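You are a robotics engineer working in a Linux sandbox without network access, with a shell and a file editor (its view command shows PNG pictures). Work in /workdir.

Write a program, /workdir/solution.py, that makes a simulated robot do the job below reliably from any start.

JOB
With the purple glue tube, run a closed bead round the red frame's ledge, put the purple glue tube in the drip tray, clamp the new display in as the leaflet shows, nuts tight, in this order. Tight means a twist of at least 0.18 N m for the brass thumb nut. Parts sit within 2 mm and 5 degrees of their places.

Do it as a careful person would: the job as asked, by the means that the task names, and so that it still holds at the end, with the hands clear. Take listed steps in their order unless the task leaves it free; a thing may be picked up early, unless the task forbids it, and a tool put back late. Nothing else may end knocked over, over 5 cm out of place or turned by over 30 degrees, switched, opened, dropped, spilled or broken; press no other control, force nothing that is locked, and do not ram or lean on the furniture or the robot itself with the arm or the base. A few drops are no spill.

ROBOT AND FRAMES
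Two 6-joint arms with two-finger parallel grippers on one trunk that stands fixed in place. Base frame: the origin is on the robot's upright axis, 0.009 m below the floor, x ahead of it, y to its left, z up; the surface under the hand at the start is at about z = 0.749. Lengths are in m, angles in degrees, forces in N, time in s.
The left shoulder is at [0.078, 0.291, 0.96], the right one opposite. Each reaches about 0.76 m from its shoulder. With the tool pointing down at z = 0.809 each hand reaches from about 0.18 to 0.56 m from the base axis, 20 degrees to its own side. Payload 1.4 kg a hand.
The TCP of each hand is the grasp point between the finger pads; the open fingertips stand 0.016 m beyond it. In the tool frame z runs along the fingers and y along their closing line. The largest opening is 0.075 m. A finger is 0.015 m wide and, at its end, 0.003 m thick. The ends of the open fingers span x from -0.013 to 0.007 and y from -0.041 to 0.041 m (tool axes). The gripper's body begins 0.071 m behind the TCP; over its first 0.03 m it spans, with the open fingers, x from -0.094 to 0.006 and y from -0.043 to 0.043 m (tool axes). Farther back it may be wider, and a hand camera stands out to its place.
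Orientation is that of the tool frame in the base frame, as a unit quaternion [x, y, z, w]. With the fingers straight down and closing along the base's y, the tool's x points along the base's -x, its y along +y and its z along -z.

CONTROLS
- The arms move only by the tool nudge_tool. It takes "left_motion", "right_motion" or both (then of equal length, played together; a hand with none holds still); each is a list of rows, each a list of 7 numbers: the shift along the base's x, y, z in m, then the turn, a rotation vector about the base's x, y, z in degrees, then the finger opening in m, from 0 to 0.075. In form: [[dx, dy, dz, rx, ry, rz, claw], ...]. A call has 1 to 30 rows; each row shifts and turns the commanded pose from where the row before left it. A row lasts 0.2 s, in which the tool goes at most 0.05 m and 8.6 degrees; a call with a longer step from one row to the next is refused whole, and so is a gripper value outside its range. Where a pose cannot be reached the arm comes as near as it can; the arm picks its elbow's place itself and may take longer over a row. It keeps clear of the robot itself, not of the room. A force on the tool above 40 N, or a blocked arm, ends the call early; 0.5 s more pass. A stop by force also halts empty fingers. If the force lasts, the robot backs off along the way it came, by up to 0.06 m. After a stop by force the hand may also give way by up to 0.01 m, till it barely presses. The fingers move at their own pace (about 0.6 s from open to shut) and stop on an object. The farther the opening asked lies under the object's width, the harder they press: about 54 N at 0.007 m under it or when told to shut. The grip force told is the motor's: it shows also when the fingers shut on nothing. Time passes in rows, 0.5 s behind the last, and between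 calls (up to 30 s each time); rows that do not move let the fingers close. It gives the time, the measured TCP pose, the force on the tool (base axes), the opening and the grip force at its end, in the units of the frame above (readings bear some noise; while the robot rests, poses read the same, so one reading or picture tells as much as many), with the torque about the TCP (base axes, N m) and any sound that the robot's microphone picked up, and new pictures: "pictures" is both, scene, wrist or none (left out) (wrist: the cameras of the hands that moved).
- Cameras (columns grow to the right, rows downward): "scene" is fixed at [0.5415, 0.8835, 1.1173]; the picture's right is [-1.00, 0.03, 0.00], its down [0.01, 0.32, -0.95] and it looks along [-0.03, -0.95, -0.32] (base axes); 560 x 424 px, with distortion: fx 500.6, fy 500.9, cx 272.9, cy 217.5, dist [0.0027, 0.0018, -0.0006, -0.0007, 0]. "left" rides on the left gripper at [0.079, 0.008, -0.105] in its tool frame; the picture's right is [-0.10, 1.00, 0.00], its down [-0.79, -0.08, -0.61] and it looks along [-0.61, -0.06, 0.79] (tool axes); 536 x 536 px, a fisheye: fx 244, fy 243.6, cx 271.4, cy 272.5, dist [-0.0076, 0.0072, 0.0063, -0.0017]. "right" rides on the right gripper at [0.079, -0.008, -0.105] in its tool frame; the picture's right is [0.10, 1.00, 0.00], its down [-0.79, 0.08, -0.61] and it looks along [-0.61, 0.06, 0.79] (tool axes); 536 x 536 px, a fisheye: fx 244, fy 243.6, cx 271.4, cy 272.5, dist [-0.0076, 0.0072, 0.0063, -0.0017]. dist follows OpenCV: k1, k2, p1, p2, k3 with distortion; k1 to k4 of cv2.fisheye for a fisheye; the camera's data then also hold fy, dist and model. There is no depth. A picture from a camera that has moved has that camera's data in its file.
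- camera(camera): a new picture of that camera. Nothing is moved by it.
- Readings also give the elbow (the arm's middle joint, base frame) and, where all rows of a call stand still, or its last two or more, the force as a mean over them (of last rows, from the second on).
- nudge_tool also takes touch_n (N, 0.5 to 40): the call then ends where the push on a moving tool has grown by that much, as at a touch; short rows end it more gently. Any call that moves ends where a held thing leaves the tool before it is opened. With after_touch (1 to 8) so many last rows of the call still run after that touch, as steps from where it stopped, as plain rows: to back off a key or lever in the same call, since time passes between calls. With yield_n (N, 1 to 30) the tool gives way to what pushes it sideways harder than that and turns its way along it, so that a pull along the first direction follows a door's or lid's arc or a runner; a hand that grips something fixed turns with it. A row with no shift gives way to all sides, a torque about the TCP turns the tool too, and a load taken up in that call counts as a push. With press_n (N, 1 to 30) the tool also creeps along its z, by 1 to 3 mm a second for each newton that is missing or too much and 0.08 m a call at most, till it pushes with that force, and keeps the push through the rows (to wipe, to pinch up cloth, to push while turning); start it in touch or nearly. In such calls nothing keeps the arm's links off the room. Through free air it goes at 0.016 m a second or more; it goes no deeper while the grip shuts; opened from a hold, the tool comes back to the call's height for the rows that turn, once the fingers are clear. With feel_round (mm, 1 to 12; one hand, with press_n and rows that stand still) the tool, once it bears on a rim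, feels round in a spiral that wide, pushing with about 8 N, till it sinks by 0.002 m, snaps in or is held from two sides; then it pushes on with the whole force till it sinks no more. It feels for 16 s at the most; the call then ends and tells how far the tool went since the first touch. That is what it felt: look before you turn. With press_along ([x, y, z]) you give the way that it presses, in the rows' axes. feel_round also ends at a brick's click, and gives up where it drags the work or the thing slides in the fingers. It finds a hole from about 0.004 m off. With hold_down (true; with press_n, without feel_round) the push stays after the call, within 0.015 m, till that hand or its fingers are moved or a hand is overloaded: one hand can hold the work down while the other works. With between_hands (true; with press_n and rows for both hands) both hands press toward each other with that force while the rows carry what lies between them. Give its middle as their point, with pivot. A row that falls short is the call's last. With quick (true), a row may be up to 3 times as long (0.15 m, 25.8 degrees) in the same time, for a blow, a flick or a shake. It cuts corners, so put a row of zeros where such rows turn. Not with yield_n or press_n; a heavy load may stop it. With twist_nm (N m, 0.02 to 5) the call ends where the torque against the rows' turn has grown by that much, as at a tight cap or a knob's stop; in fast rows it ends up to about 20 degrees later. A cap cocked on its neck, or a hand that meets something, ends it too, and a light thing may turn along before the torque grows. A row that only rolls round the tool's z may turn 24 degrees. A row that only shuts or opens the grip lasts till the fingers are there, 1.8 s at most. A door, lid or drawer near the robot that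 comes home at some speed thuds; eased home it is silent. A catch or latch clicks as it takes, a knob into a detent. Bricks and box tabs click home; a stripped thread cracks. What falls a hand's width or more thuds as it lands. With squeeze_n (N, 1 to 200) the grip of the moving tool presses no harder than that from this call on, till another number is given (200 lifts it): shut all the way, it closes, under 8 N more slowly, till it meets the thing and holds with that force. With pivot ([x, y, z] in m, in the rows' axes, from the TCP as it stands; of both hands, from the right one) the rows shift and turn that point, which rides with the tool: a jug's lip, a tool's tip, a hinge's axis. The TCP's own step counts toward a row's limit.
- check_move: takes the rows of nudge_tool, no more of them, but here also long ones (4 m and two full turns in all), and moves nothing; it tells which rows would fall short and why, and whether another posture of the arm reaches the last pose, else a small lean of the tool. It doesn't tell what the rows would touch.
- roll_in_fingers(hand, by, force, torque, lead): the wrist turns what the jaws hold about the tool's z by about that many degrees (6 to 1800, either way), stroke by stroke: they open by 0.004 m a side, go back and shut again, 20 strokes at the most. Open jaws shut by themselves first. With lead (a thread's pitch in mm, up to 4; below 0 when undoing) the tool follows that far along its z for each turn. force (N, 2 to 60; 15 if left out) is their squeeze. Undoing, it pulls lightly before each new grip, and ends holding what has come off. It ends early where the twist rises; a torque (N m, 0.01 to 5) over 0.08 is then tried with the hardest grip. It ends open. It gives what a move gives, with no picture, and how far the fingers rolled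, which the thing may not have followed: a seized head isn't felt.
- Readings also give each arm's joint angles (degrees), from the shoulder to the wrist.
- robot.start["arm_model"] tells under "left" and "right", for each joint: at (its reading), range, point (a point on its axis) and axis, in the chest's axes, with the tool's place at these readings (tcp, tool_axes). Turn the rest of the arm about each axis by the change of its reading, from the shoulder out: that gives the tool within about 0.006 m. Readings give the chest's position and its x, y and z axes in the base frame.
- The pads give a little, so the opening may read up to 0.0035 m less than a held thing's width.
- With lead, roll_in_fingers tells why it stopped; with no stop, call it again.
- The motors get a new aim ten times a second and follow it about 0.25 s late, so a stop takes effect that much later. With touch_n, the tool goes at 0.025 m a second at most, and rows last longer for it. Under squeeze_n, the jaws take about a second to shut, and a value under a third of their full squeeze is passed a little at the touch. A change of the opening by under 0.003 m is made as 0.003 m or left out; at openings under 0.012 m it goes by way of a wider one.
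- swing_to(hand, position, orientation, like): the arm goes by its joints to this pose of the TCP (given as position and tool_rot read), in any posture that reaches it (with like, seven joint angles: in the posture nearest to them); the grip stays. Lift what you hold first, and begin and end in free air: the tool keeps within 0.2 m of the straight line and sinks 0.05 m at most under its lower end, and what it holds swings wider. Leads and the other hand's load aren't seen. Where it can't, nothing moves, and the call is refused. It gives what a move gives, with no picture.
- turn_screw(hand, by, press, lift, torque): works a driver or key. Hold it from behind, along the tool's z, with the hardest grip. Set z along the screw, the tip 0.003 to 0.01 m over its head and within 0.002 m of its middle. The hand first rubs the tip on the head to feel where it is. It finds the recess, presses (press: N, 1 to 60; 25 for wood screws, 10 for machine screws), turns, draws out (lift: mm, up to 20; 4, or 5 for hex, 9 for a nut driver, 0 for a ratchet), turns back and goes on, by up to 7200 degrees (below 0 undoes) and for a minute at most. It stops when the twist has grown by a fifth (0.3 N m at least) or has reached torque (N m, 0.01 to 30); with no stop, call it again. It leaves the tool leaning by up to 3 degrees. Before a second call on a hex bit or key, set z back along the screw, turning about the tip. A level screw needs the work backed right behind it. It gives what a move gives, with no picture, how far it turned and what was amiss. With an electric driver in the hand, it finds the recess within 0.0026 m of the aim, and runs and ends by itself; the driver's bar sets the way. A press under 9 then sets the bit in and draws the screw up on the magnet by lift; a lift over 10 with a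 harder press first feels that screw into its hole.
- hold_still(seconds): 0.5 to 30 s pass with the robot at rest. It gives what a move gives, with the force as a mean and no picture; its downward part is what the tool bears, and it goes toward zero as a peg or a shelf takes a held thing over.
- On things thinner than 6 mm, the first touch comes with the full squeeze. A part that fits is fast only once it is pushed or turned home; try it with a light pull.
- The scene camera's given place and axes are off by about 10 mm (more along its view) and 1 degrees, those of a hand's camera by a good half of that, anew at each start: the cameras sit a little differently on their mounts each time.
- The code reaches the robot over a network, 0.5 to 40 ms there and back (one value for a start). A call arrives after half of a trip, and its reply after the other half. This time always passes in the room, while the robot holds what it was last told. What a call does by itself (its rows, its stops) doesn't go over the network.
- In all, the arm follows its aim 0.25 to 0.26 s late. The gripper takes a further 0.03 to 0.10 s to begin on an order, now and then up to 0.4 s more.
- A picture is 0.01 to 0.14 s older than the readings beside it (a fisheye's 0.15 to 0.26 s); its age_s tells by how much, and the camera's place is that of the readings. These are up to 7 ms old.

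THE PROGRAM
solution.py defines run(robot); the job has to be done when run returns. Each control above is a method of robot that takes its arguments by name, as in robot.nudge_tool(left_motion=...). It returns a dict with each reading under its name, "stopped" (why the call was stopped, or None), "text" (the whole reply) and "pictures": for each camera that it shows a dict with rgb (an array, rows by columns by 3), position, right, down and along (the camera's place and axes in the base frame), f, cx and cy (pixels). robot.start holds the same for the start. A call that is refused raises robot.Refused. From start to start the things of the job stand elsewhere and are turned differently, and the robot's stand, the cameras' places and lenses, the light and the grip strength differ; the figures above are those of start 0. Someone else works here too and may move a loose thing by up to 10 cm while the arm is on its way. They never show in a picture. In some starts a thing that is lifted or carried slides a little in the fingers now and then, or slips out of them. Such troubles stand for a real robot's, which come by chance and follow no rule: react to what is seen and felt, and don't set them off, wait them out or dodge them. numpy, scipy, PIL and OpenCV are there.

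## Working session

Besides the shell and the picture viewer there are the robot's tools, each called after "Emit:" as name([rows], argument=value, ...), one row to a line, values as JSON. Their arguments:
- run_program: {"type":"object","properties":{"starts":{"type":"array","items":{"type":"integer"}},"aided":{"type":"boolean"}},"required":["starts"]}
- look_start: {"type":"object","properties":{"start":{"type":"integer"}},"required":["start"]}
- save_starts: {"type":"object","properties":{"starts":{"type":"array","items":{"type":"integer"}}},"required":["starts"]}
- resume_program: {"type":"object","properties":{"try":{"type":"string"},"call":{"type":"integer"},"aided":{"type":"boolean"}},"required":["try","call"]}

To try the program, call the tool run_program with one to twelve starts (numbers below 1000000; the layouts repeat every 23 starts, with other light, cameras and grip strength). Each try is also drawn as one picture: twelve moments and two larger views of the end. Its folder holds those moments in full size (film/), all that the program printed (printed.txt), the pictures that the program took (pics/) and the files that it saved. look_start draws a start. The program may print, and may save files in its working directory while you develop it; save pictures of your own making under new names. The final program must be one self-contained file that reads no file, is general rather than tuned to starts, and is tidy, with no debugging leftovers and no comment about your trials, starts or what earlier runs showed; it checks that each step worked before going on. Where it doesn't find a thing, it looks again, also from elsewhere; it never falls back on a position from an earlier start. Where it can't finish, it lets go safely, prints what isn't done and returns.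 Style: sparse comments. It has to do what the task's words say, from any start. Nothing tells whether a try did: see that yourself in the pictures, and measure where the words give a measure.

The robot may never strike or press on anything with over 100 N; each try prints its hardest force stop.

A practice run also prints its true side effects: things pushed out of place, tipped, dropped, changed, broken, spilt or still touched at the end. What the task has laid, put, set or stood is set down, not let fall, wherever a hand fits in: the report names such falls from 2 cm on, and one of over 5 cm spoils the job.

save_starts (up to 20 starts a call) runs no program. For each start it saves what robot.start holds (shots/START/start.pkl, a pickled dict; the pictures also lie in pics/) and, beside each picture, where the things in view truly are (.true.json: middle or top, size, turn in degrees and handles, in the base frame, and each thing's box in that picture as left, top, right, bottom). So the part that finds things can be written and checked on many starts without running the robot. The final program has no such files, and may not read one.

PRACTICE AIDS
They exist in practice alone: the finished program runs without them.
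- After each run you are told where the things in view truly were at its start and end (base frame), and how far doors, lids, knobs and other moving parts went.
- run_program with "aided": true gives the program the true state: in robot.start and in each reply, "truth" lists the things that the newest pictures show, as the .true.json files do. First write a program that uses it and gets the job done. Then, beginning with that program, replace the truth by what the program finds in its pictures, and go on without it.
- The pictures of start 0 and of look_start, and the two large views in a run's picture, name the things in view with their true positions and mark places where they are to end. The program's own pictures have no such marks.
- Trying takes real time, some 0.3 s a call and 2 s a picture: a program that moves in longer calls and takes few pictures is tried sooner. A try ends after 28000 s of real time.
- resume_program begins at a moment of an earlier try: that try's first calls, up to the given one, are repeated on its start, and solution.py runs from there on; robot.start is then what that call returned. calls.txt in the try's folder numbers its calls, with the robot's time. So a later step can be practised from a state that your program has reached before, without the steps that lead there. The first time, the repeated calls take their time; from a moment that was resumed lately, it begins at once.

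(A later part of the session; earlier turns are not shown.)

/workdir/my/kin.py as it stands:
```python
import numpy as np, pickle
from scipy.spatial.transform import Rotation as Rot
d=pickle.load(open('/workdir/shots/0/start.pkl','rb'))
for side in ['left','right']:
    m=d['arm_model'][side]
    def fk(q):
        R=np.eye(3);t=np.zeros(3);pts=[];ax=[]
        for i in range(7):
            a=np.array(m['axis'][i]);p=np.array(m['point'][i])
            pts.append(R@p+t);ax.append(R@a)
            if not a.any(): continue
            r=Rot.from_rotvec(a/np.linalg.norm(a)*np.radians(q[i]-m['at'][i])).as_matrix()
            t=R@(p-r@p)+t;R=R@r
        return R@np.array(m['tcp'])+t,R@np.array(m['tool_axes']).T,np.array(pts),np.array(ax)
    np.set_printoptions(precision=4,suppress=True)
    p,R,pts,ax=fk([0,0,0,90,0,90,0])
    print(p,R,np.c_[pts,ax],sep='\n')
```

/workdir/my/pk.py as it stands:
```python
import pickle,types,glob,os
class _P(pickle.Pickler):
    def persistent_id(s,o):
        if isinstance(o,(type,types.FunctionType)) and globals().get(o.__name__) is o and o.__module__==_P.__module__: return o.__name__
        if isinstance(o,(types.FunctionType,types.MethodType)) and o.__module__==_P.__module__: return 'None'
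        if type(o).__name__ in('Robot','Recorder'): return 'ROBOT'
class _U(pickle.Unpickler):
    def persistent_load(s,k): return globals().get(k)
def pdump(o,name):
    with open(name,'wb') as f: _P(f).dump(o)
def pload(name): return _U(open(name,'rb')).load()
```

```bash
cd /workdir; ls; wc -l src/*.py my/*.py; cat my/mk.sh
```

```text
my
old
pics
runs
shots
solution.py
src
start0
   315 src/arm.py
    68 src/cam.py
   147 src/fit.py
    49 src/grip.py
   111 src/hands.py
   237 src/job.py
   111 src/kin.py
   160 src/look.py
    41 src/parts.py
   175 src/plan.py
    28 src/press.py
    93 src/scan.py
   171 src/things.py
    29 src/tube.py
   159 my/com.py
    46 my/dev.py
    37 my/e1.py
    10 my/e10.py
    19 my/e11.py
    21 my/e12.py
    10 my/e13.py
    24 my/e14.py
    29 my/e15.py
    26 my/e16.py
    20 my/e17.py
    16 my/e18.py
    20 my/e19.py
    20 my/e2.py
    18 my/e20.py
    20 my/e21.py
    36 my/e3.py
    17 my/e4.py
    17 my/e5.py
    13 my/e6.py
    17 my/e7.py
     7 my/e8.py
    16 my/e9.py
    21 my/ebase.py
    48 my/fake.py
    17 my/kin.py
    20 my/lay.py
    11 my/mont.py
    11 my/pk.py
    11 my/pl.py
    27 my/plot.py
    16 my/pm.py
    24 my/t1.py
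    28 my/t10.py
    24 my/t11.py
    30 my/t12.py
    14 my/t13.py
     9 my/t14.py
    20 my/t15.py
    36 my/t16.py
    24 my/t17.py
    19 my/t18.py
     8 my/t19.py
    23 my/t2.py
    10 my/t20.py
    11 my/t21.py
    16 my/t22.py
     9 my/t23.py
     8 my/t24.py
    11 my/t26.py
    17 my/t27.py
    14 my/t28.py
    14 my/t29.py
    17 my/t3.py
    21 my/t30.py
    21 my/t31.py
    11 my/t32.py
     9 my/t33.py
     8 my/t34.py
    26 my/t35.py
    17 my/t36.py
    17 my/t37.py
    11 my/t4.py
    11 my/t40.py
    11 my/t41.py
    27 my/t42.py
    34 my/t43.py
    44 my/t44.py
    15 my/t45.py
    11 my/t46.py
    13 my/t47.py
    11 my/t48.py
    20 my/t49.py
     9 my/t5.py
    15 my/t6.py
    10 my/t7.py
    69 my/t8.py
    25 my/t9.py
     7 my/top.py
    82 my/xbase.py
  3476 total
#!/bin/bash
# usage: mk.sh "FROM='031_start21/s0';SKIP=();LAST=99;VERBOSE=1"
cd /workdir; (cat src/{kin,cam,fit,grip,arm,press,tube,parts,scan,things,plan,look,hands,job}.py my/pk.py my/dev.py; echo "FROM=None;SKIP=();LAST=99;VERBOSE=0"; echo "$1") > solution.py
```

```bash
cd /workdir; cat src/kin.py src/cam.py src/fit.py src/grip.py
```

```text
import contextlib
import copy
import functools
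import itertools
import math
import operator

import cv2
import numpy as np
from scipy import ndimage
from scipy.optimize import least_squares
from scipy.spatial import ConvexHull
from scipy.spatial.distance import cdist
from scipy.spatial.transform import Rotation

rad, deg, norm = np.radians, np.degrees, np.linalg.norm
first = operator.itemgetter(0)
X, Y, Z = np.eye(3)
MM = 1e-3


# ---------------------------------------------------------------- geometry

def rot(vector):
    return cv2.Rodrigues(np.asarray(vector, float))[0]


def rotvec(matrix):
    return Rotation.from_matrix(matrix[:3, :3]).as_rotvec()


def pose(position=(0, 0, 0), axes=None):
    T = np.eye(4)
    T[:3, 3] = position
    if axes is not None:
        T[:3, :3] = axes
    return T


def inv(T):
    return pose(-T[:3, :3].T @ T[:3, 3], T[:3, :3].T)


def apply(T, points):
    return np.asarray(points, float) @ T[:3, :3].T + T[:3, 3]


def unit(v):
    v = np.asarray(v, float)
    return v / norm(v, axis=-1, keepdims=True)


def metric(spread):
    return np.r_[np.multiply(spread[:3], MM), rad(spread[3:])]


def wrap(angle, period=2 * np.pi):
    return (angle + period / 2) % period - period / 2


# -------------------------------------------------------------- kinematics

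class Chain:
    """Closed-form kinematics of one arm: yaw, three pitches, wrist yaw, roll."""

    SHOULDER, UPPER, FORE, FORE_UP, WRIST, HAND, CRANK = 0.02, 0.264, 0.245, 0.06, 0.074, 0.1662, 0.044
    TOOL = np.array([[0.0, 0, 1], [0, 1, 0], [-1, 0, 0]])
    LOW = rad([-140, -80, -72, -86, -86, -116])
    HIGH = rad([140, 112, 80, 86, 86, 116])

    def __init__(self, side, start):
        self.side = side
        self.sign = np.array([-1, 1, 1, 1, 1, -1] if side == "left" else [1, 1, 1, 1, -1, 1])
        points = start["arm_model"][side]["point"]
        self.foot = np.array([*points[0][:2], points[1][2]]) + start["chest position"]

    def joints(self, reply):
        told = np.delete(reply[self.side + "_joint angles"], 2) - [0, 0, 90, 0, 90, 0]
        return rad(told) * self.sign

    def links(self, q):
        R = rot(Z * q[0])
        shoulder = self.foot + R[:, 0] * self.SHOULDER
        R = R @ rot(Y * q[1])
        elbow = shoulder + R[:, 2] * self.UPPER
        R = R @ rot(Y * q[2])
        wrist = elbow + R @ [self.FORE, 0, self.FORE_UP]
        R = R @ rot(Y * q[3])
        knuckle = wrist + R[:, 0] * self.WRIST
        R = R @ rot(Z * q[4]) @ rot(X * q[5])
        return [shoulder, elbow, wrist, knuckle], pose(knuckle + R @ [self.HAND, 0, -self.CRANK], R @ self.TOOL)

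    def forward(self, q):
        return self.links(q)[1]

    def inverse(self, T):
        w = T[:3, 3] - self.HAND * T[:3, 2] - self.CRANK * T[:3, 0] - self.foot
        yaw = math.atan2(w[1], w[0])
        M = rot(-Z * yaw) @ T[:3, :3] @ self.TOOL.T
        pitch = math.atan2(-M[2, 0], M[0, 0])
        r = math.hypot(w[0], w[1]) - self.SHOULDER - self.WRIST * math.cos(pitch)
        h = w[2] + self.WRIST * math.sin(pitch)
        fore = math.hypot(self.FORE, self.FORE_UP)
        c = (r * r + h * h - self.UPPER ** 2 - fore ** 2) / (2 * self.UPPER * fore)
        if abs(c) > 1:
            return None
        bend = math.acos(c)
        lift = math.atan2(r, h) - math.atan2(fore * math.sin(bend), self.UPPER + fore * c)
        elbow = bend - math.atan2(self.FORE, self.FORE_UP)
        return np.array([yaw, lift, elbow, pitch - lift - elbow,
                         math.asin(np.clip(M[1, 0], -1, 1)), math.atan2(-M[1, 2], M[1, 1])])


# ----------------------------------------------------------------- cameras

class View:
    """One picture with its lens and the camera's pose."""

    def __init__(self, picture):
        self.rgb = np.asarray(picture["rgb"], np.float32)
        axes = np.array([picture["right"], picture["down"], picture["along"]], float).T
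        self.pose = pose(picture["position"], rot(rotvec(axes)))
        self.focal = np.array([picture["f"], picture.get("fy", picture["f"])])
        self.centre = np.array([picture["cx"], picture["cy"]])
        self.dist = np.asarray(picture.get("dist", np.zeros(5)), float)
        self.fisheye = picture.get("model") == "fisheye"
        h, w = self.rgb.shape[:2]
        self.usable = np.zeros((h, w), np.uint8)
        self.usable[2:-2, 2:-2] = 1
        if self.fisheye:
            rows, cols = np.mgrid[:h, :w]
            self.usable[np.hypot(cols - self.centre[0], rows - self.centre[1]) > w / 2 - 3] = 0

    def _bend(self, t):
        k = self.dist
        if self.fisheye:
            return 1 + t ** 2 * (k[0] + t ** 2 * (k[1] + t ** 2 * (k[2] + t ** 2 * k[3])))
        return 1 + t ** 2 * (k[0] + t ** 2 * k[1])

    def project(self, p):
        p = np.asarray(p, float)
        r = np.hypot(p[..., 0], p[..., 1]) + 1e-12
        t = np.minimum(np.arctan2(r, p[..., 2]), 1.4)
        if not self.fisheye:
            t = np.tan(t)
        return p[..., :2] * (t * self._bend(t) / r)[..., None] * self.focal + self.centre

    def pixel(self, points):
        return self.project(apply(inv(self.pose), points))

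    def ray(self, pixels):
        m = (np.asarray(pixels, float) - self.centre) / self.focal
        t = r = norm(m, axis=-1, keepdims=True) + 1e-12
        for _ in range(4):
            t = r / self._bend(t)
        if not self.fisheye:
            t = np.arctan(t)
        return np.concatenate([m / r * np.sin(t), np.cos(t)], -1)

    def sample(self, image, pixels, how=cv2.INTER_LINEAR):
        uv = np.asarray(pixels, np.float32)
        flat = uv.reshape(-1, uv.shape[-2], 2)
        return cv2.remap(image, flat, None, how).reshape(uv.shape[:-1] + image.shape[2:])

    def sees(self, pixels):
        return self.sample(self.usable, pixels, cv2.INTER_NEAREST) > 0

    def without(self, T, solids):
        """The same view less the pixels that convex solids at pose T cover."""
        view = copy.copy(self)
        view.usable = self.usable.copy()
        for solid in solids:
            points = apply(inv(self.pose) @ T, ((solid[:, None] + solid) / 2).reshape(-1, 3))
            points = points[points[:, 2] > 0]
            if len(points) > 2:
                hull = cv2.convexHull(np.round(self.project(points)).astype(np.int32))
                cv2.fillConvexPoly(view.usable, hull, 0)
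                cv2.polylines(view.usable, [hull], True, 0, 4)
        return view


# ------------------------------------------------------------ edge fitting

LIGHT = np.array([0.33, 0.34, 0.33])
GREEN = np.array([-0.6, 1.0, -0.4])
RED = np.array([1.0, -0.6, -0.4])
WARM = np.array([1.0, 0.0, -1.0])
STEP, RIDGE, EITHER = range(3)
EDGE = np.dtype([("at", float, 3), ("along", float, 3), ("out", float, 3),
                 ("tint", float, 3), ("kind", int), ("drop", float)])


def strand(points, out, tint, kind=STEP, drop=0.0, spacing=0.002):
    """Edge samples along a polyline; tint is the colour that grows toward out.

    Where the wall under the edge faces the camera, the outline lies lower by drop."""
    points = np.asarray(points, float)
    legs = np.diff(points, axis=0)
    marks = np.r_[0, np.cumsum(norm(legs, axis=1))]
    count = max(1, round(marks[-1] / spacing))
    stations = (np.arange(count) + 0.5) * marks[-1] / count
    leg = np.searchsorted(marks, stations) - 1
    edges = np.zeros(count, EDGE)
    edges["along"] = unit(legs[leg])
    edges["at"] = points[leg] + edges["along"] * (stations - marks[leg])[:, None]
    edges["out"] = np.cross(edges["along"], Z) if out is None else out
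    edges["tint"], edges["kind"], edges["drop"] = tint, kind, drop
    return edges


def loop(points, tint, **style):
    return strand([*points, points[0]], None, tint, **style)


def rounded(half_x, half_y, z=0.0, radius=0.0, centre=(0, 0)):
    points = []
    for k, (sx, sy) in enumerate([(1, 1), (-1, 1), (-1, -1), (1, -1)]):
        for a in (k + np.linspace(0, 1, 5 if radius else 1)) * np.pi / 2:
            points.append([centre[0] + sx * (half_x - radius) + radius * math.cos(a),
                           centre[1] + sy * (half_y - radius) + radius * math.sin(a), z])
    return np.array(points)


def circle(radius, z=0.0, centre=(0, 0), count=32):
    a = np.arange(count) * 2 * np.pi / count
    return np.c_[centre[0] + radius * np.cos(a), centre[1] + radius * np.sin(a), np.full(count, z)]


def outline(solid, eye, tint, **style):
    """Edge samples along the silhouette of a convex solid, seen from eye."""
    ahead = unit(solid.mean(0) - eye)
    right = unit(np.cross(ahead, [0.01, 0.02, 1]))
    rays = solid - eye
    flat = np.c_[rays @ right, rays @ np.cross(ahead, right)] / (rays @ ahead)[:, None]
    hull = solid[cv2.convexHull(flat.astype(np.float32), returnPoints=False).ravel()]
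    edges = loop(hull, tint, **style)
    edges["out"] = unit(np.cross(edges["along"], edges["at"] - eye))
    return edges


def toward(edges, eye, least=0.25):
    return edges[(unit((eye - edges["at"]) * [1, 1, 0]) * edges["out"]).sum(1) > least]


class Match:
    """Where the edges of a model at pose T (in the camera's frame) show in a picture."""

    def __init__(self, view, T, edges, reach, least=1.2):
        eye = inv(T)[:3, 3]
        if callable(edges):
            edges = edges(eye)
        facing = ((eye - edges["at"]) * edges["out"]).sum(1) > 0
        points = edges["at"] - np.outer(edges["drop"] * facing, Z)
        uv = view.project(apply(T, points))
        along = unit(view.project(apply(T, points + 1e-4 * edges["along"])) - uv + 1e-12)
        normal = along[:, ::-1] * [1, -1]
        outward = view.project(apply(T, points + 1e-4 * edges["out"])) - uv
        normal *= np.where((normal * outward).sum(1) < 0, -1, 1)[:, None]
        offsets = np.arange(-reach - 3, reach + 3.1, 0.5)
        scan = uv[:, None] + normal[:, None] * offsets[:, None]
        colour = sum(view.sample(view.rgb, scan + k * along[:, None]) for k in (-1.2, 0, 1.2)) / 3
        profile = (colour * edges["tint"][:, None]).sum(2)
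        slope = 2 * ndimage.gaussian_filter1d(profile, 1.6, order=1, mode="nearest")
        crest = -4 * ndimage.gaussian_filter1d(profile - profile.mean(1, keepdims=True), 2.4, order=2, mode="nearest")
        change = 1.2 * norm(ndimage.gaussian_filter1d(colour, 1.6, axis=1, order=1, mode="nearest"), axis=2)
        response = np.choose(edges["kind"][:, None], [slope, crest, change])
        before, middle, after = response[:, :-2], response[:, 1:-1], response[:, 2:]
        peak = (middle >= before) & (middle > after) & (middle > least) & (abs(offsets[1:-1]) <= reach)
        peak &= view.sees(scan[:, 1:-1])
        score = np.where(peak, np.sqrt(abs(middle)) * np.exp(-0.5 * (offsets[1:-1] / reach) ** 2), 0)
        pick = np.arange(len(edges)), score.argmax(1)
        shift = 0.25 * (before[pick] - after[pick]) / np.minimum(before[pick] - 2 * middle[pick] + after[pick], -1e-6)
        self.view = view
        self.visible = view.sees(uv)
        self.found = self.visible & (score[pick] > 0)
        self.points, self.normal = points[self.found], normal[self.found]
        self.pixels = (uv + normal * (offsets[1:-1][pick[1]] + shift)[:, None])[self.found]
        self.weight = np.minimum(1, middle[pick][self.found] / (3 * least))

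    def errors(self, T):
        return ((self.view.project(apply(T, self.points)) - self.pixels) * self.normal).sum(1)


class Fit:
    """Pose of a model fitted to edges in one or more views.

    spread holds the prior's sigmas: three shifts (mm) and three turns (degrees) in the model's axes."""

    NOISE = 0.8

    def __init__(self, views, edges, guess, spread, reaches=(6, 3, 2), prior=None):
        prior = guess if prior is None else prior
        scale = metric(spread)
        offset = inv(prior) @ guess
        x = np.r_[offset[:3, 3], rotvec(offset)] / scale
        eyes = [inv(view.pose) for view in views]

        def placed(x):
            return prior @ pose(x[:3] * scale[:3], rot(x[3:] * scale[3:]))

        def errors(x):
            T = placed(x)
            return np.concatenate([m.errors(eye @ T) for m, eye in zip(self.matches, eyes)])

        for reach in reaches:
            self.matches = [Match(view, eye @ placed(x), edges, reach) for view, eye in zip(views, eyes)]
            trust = np.concatenate([m.weight for m in self.matches]) / self.NOISE ** 2
            for width in (1.0, 0.5, 0.3, 0.2):
                e = errors(x)
                J = np.stack([(errors(x + 1e-3 * d) - e) / 1e-3 for d in np.eye(6)], 1)
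                w = trust / (1 + (e / (width * reach + 0.2)) ** 2) ** 2
                H = J.T @ (J * w[:, None]) + np.eye(6)
                x = x - np.linalg.solve(H, J.T @ (w * e) + x)
        e = errors(x)
        self.pose = placed(x)
        self.cover = np.linalg.inv(H) * np.outer(scale, scale)
        self.count = int((abs(e) < 0.9).sum())
        self.support = self.count / max(1, sum(m.visible.sum() for m in self.matches))


def shifted(edges, T):
    edges = edges.copy()
    edges["at"] = apply(T, edges["at"])
    for name in ("along", "out"):
        edges[name] = edges[name] @ T[:3, :3].T
    return edges


# ------------------------------------------------------------- the gripper

OPEN = 0.075
FINGER_BACK = np.array([[6.2, 1.3, 16], [6.2, 2.9, 13.05], [6.25, 7.5, -12.5], [6.4, 10.7, -20.55], [6.45, 22.35, -48.3]]) * MM
FINGER_PAD = np.array([[-5.35, 0.1, 14.4], [-17.5, 0.05, 0.2], [-35.3, 1.3, -19.2]]) * MM
PLAIN_ROOT = np.array([[6.25, 25.25, -54.6], [6.3, 25.2, -62.7], [-24.2, 24.55, -63.1]]) * MM
RACK_ROOT = np.array([[5.8, 23.75, -52.7], [5.4, 24.15, -70.6], [-25.4, 26.2, -69.3]]) * MM
RACK = np.array([[7.1, -10, -64.9], [7.1, -27, -64.9]]) * MM
MOTOR = np.array([[-35.55, 27.3, -100], [-35.55, 27.3, -125]]) * MM


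def gripper_edges(side, opening):
    rack = 1 if side == "left" else -1
    parts = [strand((RACK + Y * opening / 2) * [1, rack, 1], Z, LIGHT)]
    for s in (1, -1):
        root = RACK_ROOT if s == rack else PLAIN_ROOT
        for line, out in ((FINGER_BACK, Y), (root, Y), (FINGER_PAD, -Y)):
            parts.append(strand((line + Y * opening / 2) * [1, s, 1], s * out, LIGHT))
        parts.append(strand(MOTOR * [1, s, 1], s * Y, LIGHT))
    return np.concatenate(parts)


def box(xs, ys, zs):
    return np.array([[x, y, z] for x in xs for y in ys for z in zs], float)


def gripper_solids(opening):
    solids = [box((-0.085, 0.004), (-0.042, 0.042), (-0.072, -0.088)),
              box((-0.07, -0.012), (-0.04, 0.04), (-0.085, -0.098)),
              np.r_[circle(0.03, -0.09, (-0.044, 0), 8), circle(0.03, -0.22, (-0.044, 0), 8)]]
    tip = np.r_[FINGER_BACK[:3], FINGER_PAD[:2], [[0.006, 0, 0.016], [0.006, 0, -0.013]]]
    root = np.r_[FINGER_BACK[2:], FINGER_PAD[1:], box((-0.085, 0.006), (0.003, 0.025), (-0.055, -0.07))]
    for s in (1, -1):
        solids += [(part + Y * opening / 2) * [1, s, 1] for part in (tip, root)]
    return solids + [box((0, 0.007), (-0.04, 0.04), (-0.065, -0.075))]


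def find_mount(view, side, tool, opening):
    """The hand camera's true pose in the tool frame, from the outline of the fingers."""
    told = inv(tool) @ view.pose
    edges = gripper_edges(side, opening)
    edges["at"] -= told[:3, 3]
    view.pose = pose(axes=told[:3, :3])
    shifts = [np.zeros(3), *(0.008 * np.eye(3)), *(-0.008 * np.eye(3))]
    best = max((Fit([view], edges, pose(shift), (5, 5, 6, 0.4, 0.4, 0.4), (16, 8, 4, 2), np.eye(4)) for shift in shifts),
               key=lambda fit: fit.count)
    return pose(told[:3, 3]) @ inv(best.pose) @ view.pose
```

```bash
cd /workdir; cat src/arm.py
```

```text
# ----------------------------------------------------------------- one arm

DOWN = np.diag([-1.0, 1, -1])
JOINTS = np.arange(6)


class Setback(Exception):
    """A step did not work out and may be tried again."""


def facing(azimuth, tilt=0.0, lean=0.0):
    """Tool axes: fingers down, tipped outward by tilt and sideways by lean, seen along azimuth."""
    return rot(Z * azimuth) @ rot(X * lean) @ rot(-Y * tilt) @ DOWN


def moved(T, shift):
    return pose(T[:3, 3] + shift, T[:3, :3])


def gap(A, B, point=(0, 0, 0)):
    """Shift of a point that rides along, and turn, that lead from pose A to pose B."""
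    return np.r_[apply(B, point) - apply(A, point), rotvec(B @ inv(A))]


def between(A, B, share):
    step = gap(A, B) * share
    return pose(A[:3, 3] + step[:3], rot(step[3:]) @ A[:3, :3])


def line(A, B, stride):
    step = gap(A, B)
    count = max(1, math.ceil(max(norm(step[:3]) / stride, norm(step[3:]) / rad(5))))
    return [between(A, B, (k + 1) / count) for k in range(count)]


class Friction:
    """Running estimate of each joint's dead band: its middle, its half width and the kick that just moves it."""

    USUAL = rad([[0, -0.15, -0.2, -0.05, 0, 0], [0.55, 1.15, 0.9, 0.9, 0.7, 0.5], [0.5, 1.3, 0.9, 0.4, 0.5, 0.4]])
    DOUBT = rad([[0.15, 0.3, 0.35, 0.45, 0.2, 0.2], [0.1, 0.25, 0.2, 0.1, 0.1, 0.08], [0.2, 0.5, 0.4, 0.2, 0.15, 0.15]])
    JITTER = rad([0.2, 0.25, 0.25, 0.27, 0.2, 0.2])
    REST = rad([0.35, 0.7, 0.5, 0.5, 0.35, 0.3])
    YIELD = np.array([0.45, 0.65, 0.58, 0.45, 0.42, 0.36])
    PASSED = 0.65

    def __init__(self):
        self.state = self.USUAL.copy()
        self.wide = np.einsum("kj,kl->jkl", self.DOUBT ** 2, np.eye(3))
        self.cover = self.wide.copy()
        self.burden = np.zeros(6)

    @property
    def middle(self):
        return self.state[0] + self.burden

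    def forget(self, share):
        share = min(share, 1)
        self.cover += share * (self.wide - self.cover)
        self.state[1:] += 0.4 * share * (self.USUAL - self.state)[1:]

    def learn(self, slopes, surprise, used, noise):
        H = np.array(slopes).T
        spread = np.einsum("jkl,jl->jk", self.cover, H)
        gain = spread / ((spread * H).sum(1) + noise ** 2)[:, None] * used[:, None]
        self.state += gain.T * np.clip(surprise, -rad(1.2), rad(1.2))
        self.cover -= np.einsum("jk,jl->jkl", gain, spread)
        self.forget(0.02)

    def lead(self, change):
        return self.middle + self.state[1] * np.clip(change / rad(0.12), -1, 1)

    def held(self, lag, went, wanted, rough=1.0):
        way = np.sign(np.where(abs(went) > rad(0.1), went, wanted))
        surprise = lag - self.middle - way * self.state[1]
        stuck = (abs(went) <= rad(0.1)) & (surprise * way > 0)
        self.learn([way * way, way, 0 * way], surprise + stuck * way * self.JITTER / 2,
                   stuck | (abs(went) > rad(0.1)), self.JITTER * rough)

    def kick(self, change):
        way = np.sign(change)
        return self.middle + way * self.REST, way * np.clip(self.state[2] + abs(change) / self.YIELD, 0, rad(4))

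    def kicked(self, went, wanted):
        way = np.sign(wanted)
        surprise = (wanted - went) * way / self.YIELD + (went * way < rad(0.03)) * self.JITTER / 2
        self.learn([way / self.PASSED, 0 * way, way * way], surprise, way != 0, self.JITTER * 1.3)


def sighting(view, fit, shift=0.0, turn=0.0):
    """A landmark's pose in the camera's frame, with the matrix that whitens its errors."""
    seen = inv(view.pose) @ fit.pose
    lever = np.eye(6)
    lever[:3, 3:] = np.cross(np.eye(3), inv(seen)[:3, 3])
    cover = 2 * fit.cover + lever * np.repeat([shift, turn], 3) ** 2 @ lever.T
    return view.q, seen, np.linalg.inv(np.linalg.cholesky(cover))


def sag(q):
    lift, fore, hand = np.cumsum(q[1:4])
    fore, level = math.cos(fore - 0.24), math.cos(hand)
    return rad([0, 0.22 * math.sin(lift) + 0.14 * fore + 0.04 * level, 0.43 * fore + 0.12 * level,
                0.73 * level, -0.62 * math.sin(q[4]) * math.sin(hand), 0])


class Arm:
    """Commands one soft arm in joint space and keeps track of where its tool truly is."""

    PLAY = rad(0.15)
    STIFFNESS = np.array([80, 80, 80, 40, 10, 10])
    # Joint offsets, shift and tilt of the foot, length of the upper arm.
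    USUAL = np.r_[np.zeros(10), rad(-0.95), 0]
    DOUBT = np.r_[rad([2, 0.3, 0.4, 3.5, 1.5, 3]), 0.025, 0.025, 0.02, rad([0.3, 0.3]), 0.002]

    def __init__(self, robot, side):
        start = robot.start
        self.robot, self.side = robot, side
        self.chain, self.true = Chain(side, start), Chain(side, start)
        self.adjust(self.USUAL)
        self.local = np.zeros(6)
        self.q = self.chain.joints(start)
        self.log = []  #DEV
        self.claw = OPEN
        self.load = None
        self.friction = Friction()
        self.note(start)
        self.aim = self.read
        self.sightings = []
        self.mount = find_mount(View(start["pictures"][side]), side, self.read, self.opening)

    def note(self, reply):
        self.reply = reply
        self.opening = reply[self.side + "_opening"]
        self.read = pose(reply[self.side + "_position"], Rotation.from_quat(reply[self.side + "_tool_rot"]).as_matrix())
        q = self.chain.joints(reply)
        weight = np.repeat([7.0, 0.9], 3)
        J = self.jacobian(q) * weight[:, None]
        q = q + np.linalg.solve(J.T @ J + np.eye(6), J.T @ (weight * gap(self.chain.forward(q), self.read)))
        q[0] = np.clip(self.q[0], q[0] - self.PLAY, q[0] + self.PLAY)
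        self.q = q
        self.friction.burden = J[2] / weight[2] / self.STIFFNESS * (self.load.weight if self.load else 0)

    def jacobian(self, q, point=(0, 0, 0)):
        T = self.chain.forward(q)
        return np.stack([gap(T, self.chain.forward(q + 1e-5 * d), point) / 1e-5 for d in np.eye(6)], 1)

    def adjust(self, errors):
        self.errors = errors
        self.true.UPPER = Chain.UPPER + errors[11]
        self.base = pose(self.chain.foot + errors[6:9], rot([*errors[9:11], 0])) @ pose(-self.chain.foot)

    def place(self, q):
        return self.base @ self.true.forward(q + self.errors[:6] + self.local + sag(q))

    @property
    def tool(self):
        return self.place(self.q)

    def solve(self, T):
        q = self.true.inverse(inv(self.base) @ T)
        if q is None:
            return None
        q = q - self.errors[:6] - self.local
        q = q - sag(q)
        return q if (q > Chain.LOW).all() and (q < Chain.HIGH).all() else None

    def reach(self, T):
        q = self.solve(T)
        if q is None:
            raise Setback(f"the {self.side} arm does not reach there")
        return q

    def bearing(self, point):
        x, y = (point - self.chain.foot)[:2]
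        return math.atan2(y, x)

    def misfit(self, sighting, mark, change=0):
        q, seen, whiten = sighting
        return whiten @ gap(np.eye(4), inv(mark) @ self.place(q + change) @ self.mount @ seen)

    def calibrate(self, mark):
        """Fit the arm's errors to all sightings of a landmark."""
        def residuals(x):
            self.adjust(self.USUAL + x * self.DOUBT)
            return np.concatenate([x, *(self.misfit(sighting, mark) for sighting in self.sightings)])

        self.local = np.zeros(6)
        residuals(least_squares(residuals, (self.errors - self.USUAL) / self.DOUBT, loss="soft_l1", f_scale=3).x)

    def pin(self, sighting, mark):
        """Take up what is left of the arm's error in this posture."""
        def residuals(change):
            return np.r_[self.misfit(sighting, mark, change), (self.local + change) / rad(0.25)]

        self.local = self.local + least_squares(residuals, np.zeros(6), x_scale=0.01).x

    def send(self, path, **options):
        for row in range(0, len(path), 30):
            rows = []
            for q in path[row:row + 30]:
                T = self.chain.forward(q)
                step = gap(self.aim, T)
                rows.append([*step[:3].tolist(), *deg(step[3:]).tolist(), float(self.claw)])
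                self.aim = T
            reply = self.robot.nudge_tool(**{self.side + "_motion": rows}, **options)
            self.note(reply)
            self.log.append((np.array(path[row:row + 30]), self.claw, {k: v for k, v in reply.items() if k.startswith(self.side) or k == "clock"}, self.q))  #DEV
            [print("   >>", x) for x in reply["text"].split("\n") if ":" not in x[:24] or "reach" in x or not x.startswith(("clock", "left", "right", "chest"))]  #DEV
            short = reply["stopped"] or "out of reach" in reply["text"]
            if short:
                self.rejoin()
            self.feel_load()
            if short:
                raise Setback(f"a move of the {self.side} arm was cut short ({reply['stopped'] or 'out of reach'})")

    def feel_load(self):
        thing = self.load
        if thing:
            thing.pose = self.tool @ thing.hold
            if self.opening < thing.width / 3:
                self.load, thing.lost = None, True
                raise Setback(f"the {thing.name} slipped out of the fingers")

    def rejoin(self):
        """Make the commanded pose known again after a move was cut short."""
        self.aim = self.read
        with contextlib.suppress(self.robot.Refused):
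            self.note(self.robot.swing_to(hand=self.side, position=self.reply[self.side + "_position"],
                                          orientation=self.reply[self.side + "_tool_rot"],
                                          like=self.reply[self.side + "_joint angles"]))

    def aimed(self):
        return self.chain.inverse(self.aim)

    def steps(self, a, b, speed=1.0):
        poses = [self.chain.forward(a + (b - a) * t) for t in np.linspace(0, 1, 9)]
        gaps = np.array([gap(A, B) for A, B in zip(poses, poses[1:])])
        count = math.ceil(8 * max(norm(gaps[:, :3], axis=1).max() / 0.04, norm(gaps[:, 3:], axis=1).max() / rad(8)) / speed + 1e-6)
        return [a + (b - a) * (k + 1) / count for k in range(count)]

    def follow(self, commands, speed=1.0, rest=1, **options):
        path = [self.aimed()]
        for q in commands:
            path += self.steps(path[-1], q, speed)
        self.send(path[1:] + path[-1:] * rest, **options)

    def trace(self, path, free=True, **options):
        """Run through joint positions, each command led by the friction band."""
        before = self.q
        changes = np.diff([before, *path], axis=0)
        far = abs(changes).sum(0).max()
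        options.setdefault("rest", 1 if far < rad(4) else 3)
        self.follow([q + self.friction.lead(change * min(len(path), 3)) for q, change in zip(path, changes)], **options)
        self.friction.forget(far / rad(60))
        if free:
            went = self.q - before if len(path) == 1 else changes[-1]
            self.friction.held(self.aimed() - self.q, went, changes[-1], 1 if far < rad(4) else 1.6)

    def glide(self, T, speed=0.04, **options):
        self.trace([self.reach(P) for P in line(self.tool, T, 0.2 * speed)], **options)

    def grip(self, opening, rows=4, **options):
        self.claw = opening
        self.follow([self.q + self.friction.middle], rest=rows - 1, **options)

    def pulse(self, change, free=True):
        before = self.q
        rest, kick = self.friction.kick(change)
        self.follow([before + rest, before + rest + kick, before + rest], 1.2)
        if free:
            self.friction.kicked(self.q - before, change)
        self.log[-1] += (change,)  #DEV

    def miss(self, T, point, within):
        """How far the tool is off T, in units of the tolerances (mm and degrees)."""
        return gap(self.tool, T, point) / metric(within)

    def settle(self, T, point=(0, 0, 0), within=(1, 1, 1, 1.5, 1.5, 1.5), tries=12, free=True):
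        """Kick the joints over their friction in small pulses till the tool is at T."""
        scatter = rad([0.09, 0.13, 0.14, 0.13, 0.07, 0.07])
        for left in range(tries, -1, -1):
            error = self.miss(T, point, within)
            if norm(error.reshape(2, 3), axis=1).max() < 1:
                return True
            if not left:
                return False
            J = self.jacobian(self.q, point) / metric(within)[:, None]
            plans = []
            for mask in range(1, 64):
                used = (mask >> JOINTS) & 1 > 0
                change = np.zeros(6)
                change[used] = np.linalg.lstsq(J[:, used], error, rcond=None)[0]
                plans.append((norm(error - J @ change) ** 2 + 0.3 * norm(J * scatter * used) ** 2, change))
            change = min(plans, key=first)[1]
            self.pulse(change * min(1, rad(0.9) / abs(change).max()), free)

    def ease(self, T, point=(0, 0, 0), within=(1, 1, 1, 1.5, 1.5, 1.5), stride=0.004, free=True):
        for P in line(self.tool, T, stride)[:-1]:
            self.settle(P, point, np.multiply(within, 1.5), 3, free)
        return self.settle(T, point, within, 12 if free else 4, free)

    def look(self):
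        for _ in range(4):
            before = self.q
            self.note(self.robot.hold_still(seconds=0.5))
            if abs(self.q - before).max() < rad(0.4):
                break
        self.feel_load()
        reply = self.robot.camera(camera=self.side)
        view = View(reply["pictures"][self.side])
        view.q, view.pose = self.q, self.tool @ self.mount
        self.truth = reply.get("truth"); DEV.shots += 1  #DEV
        self.log.append(("look", self.q, self.opening, view.pose, DEV.shots, self.truth, self.load and self.load.pose))  #DEV
        return view.without(self.tool, gripper_solids(self.opening))
```

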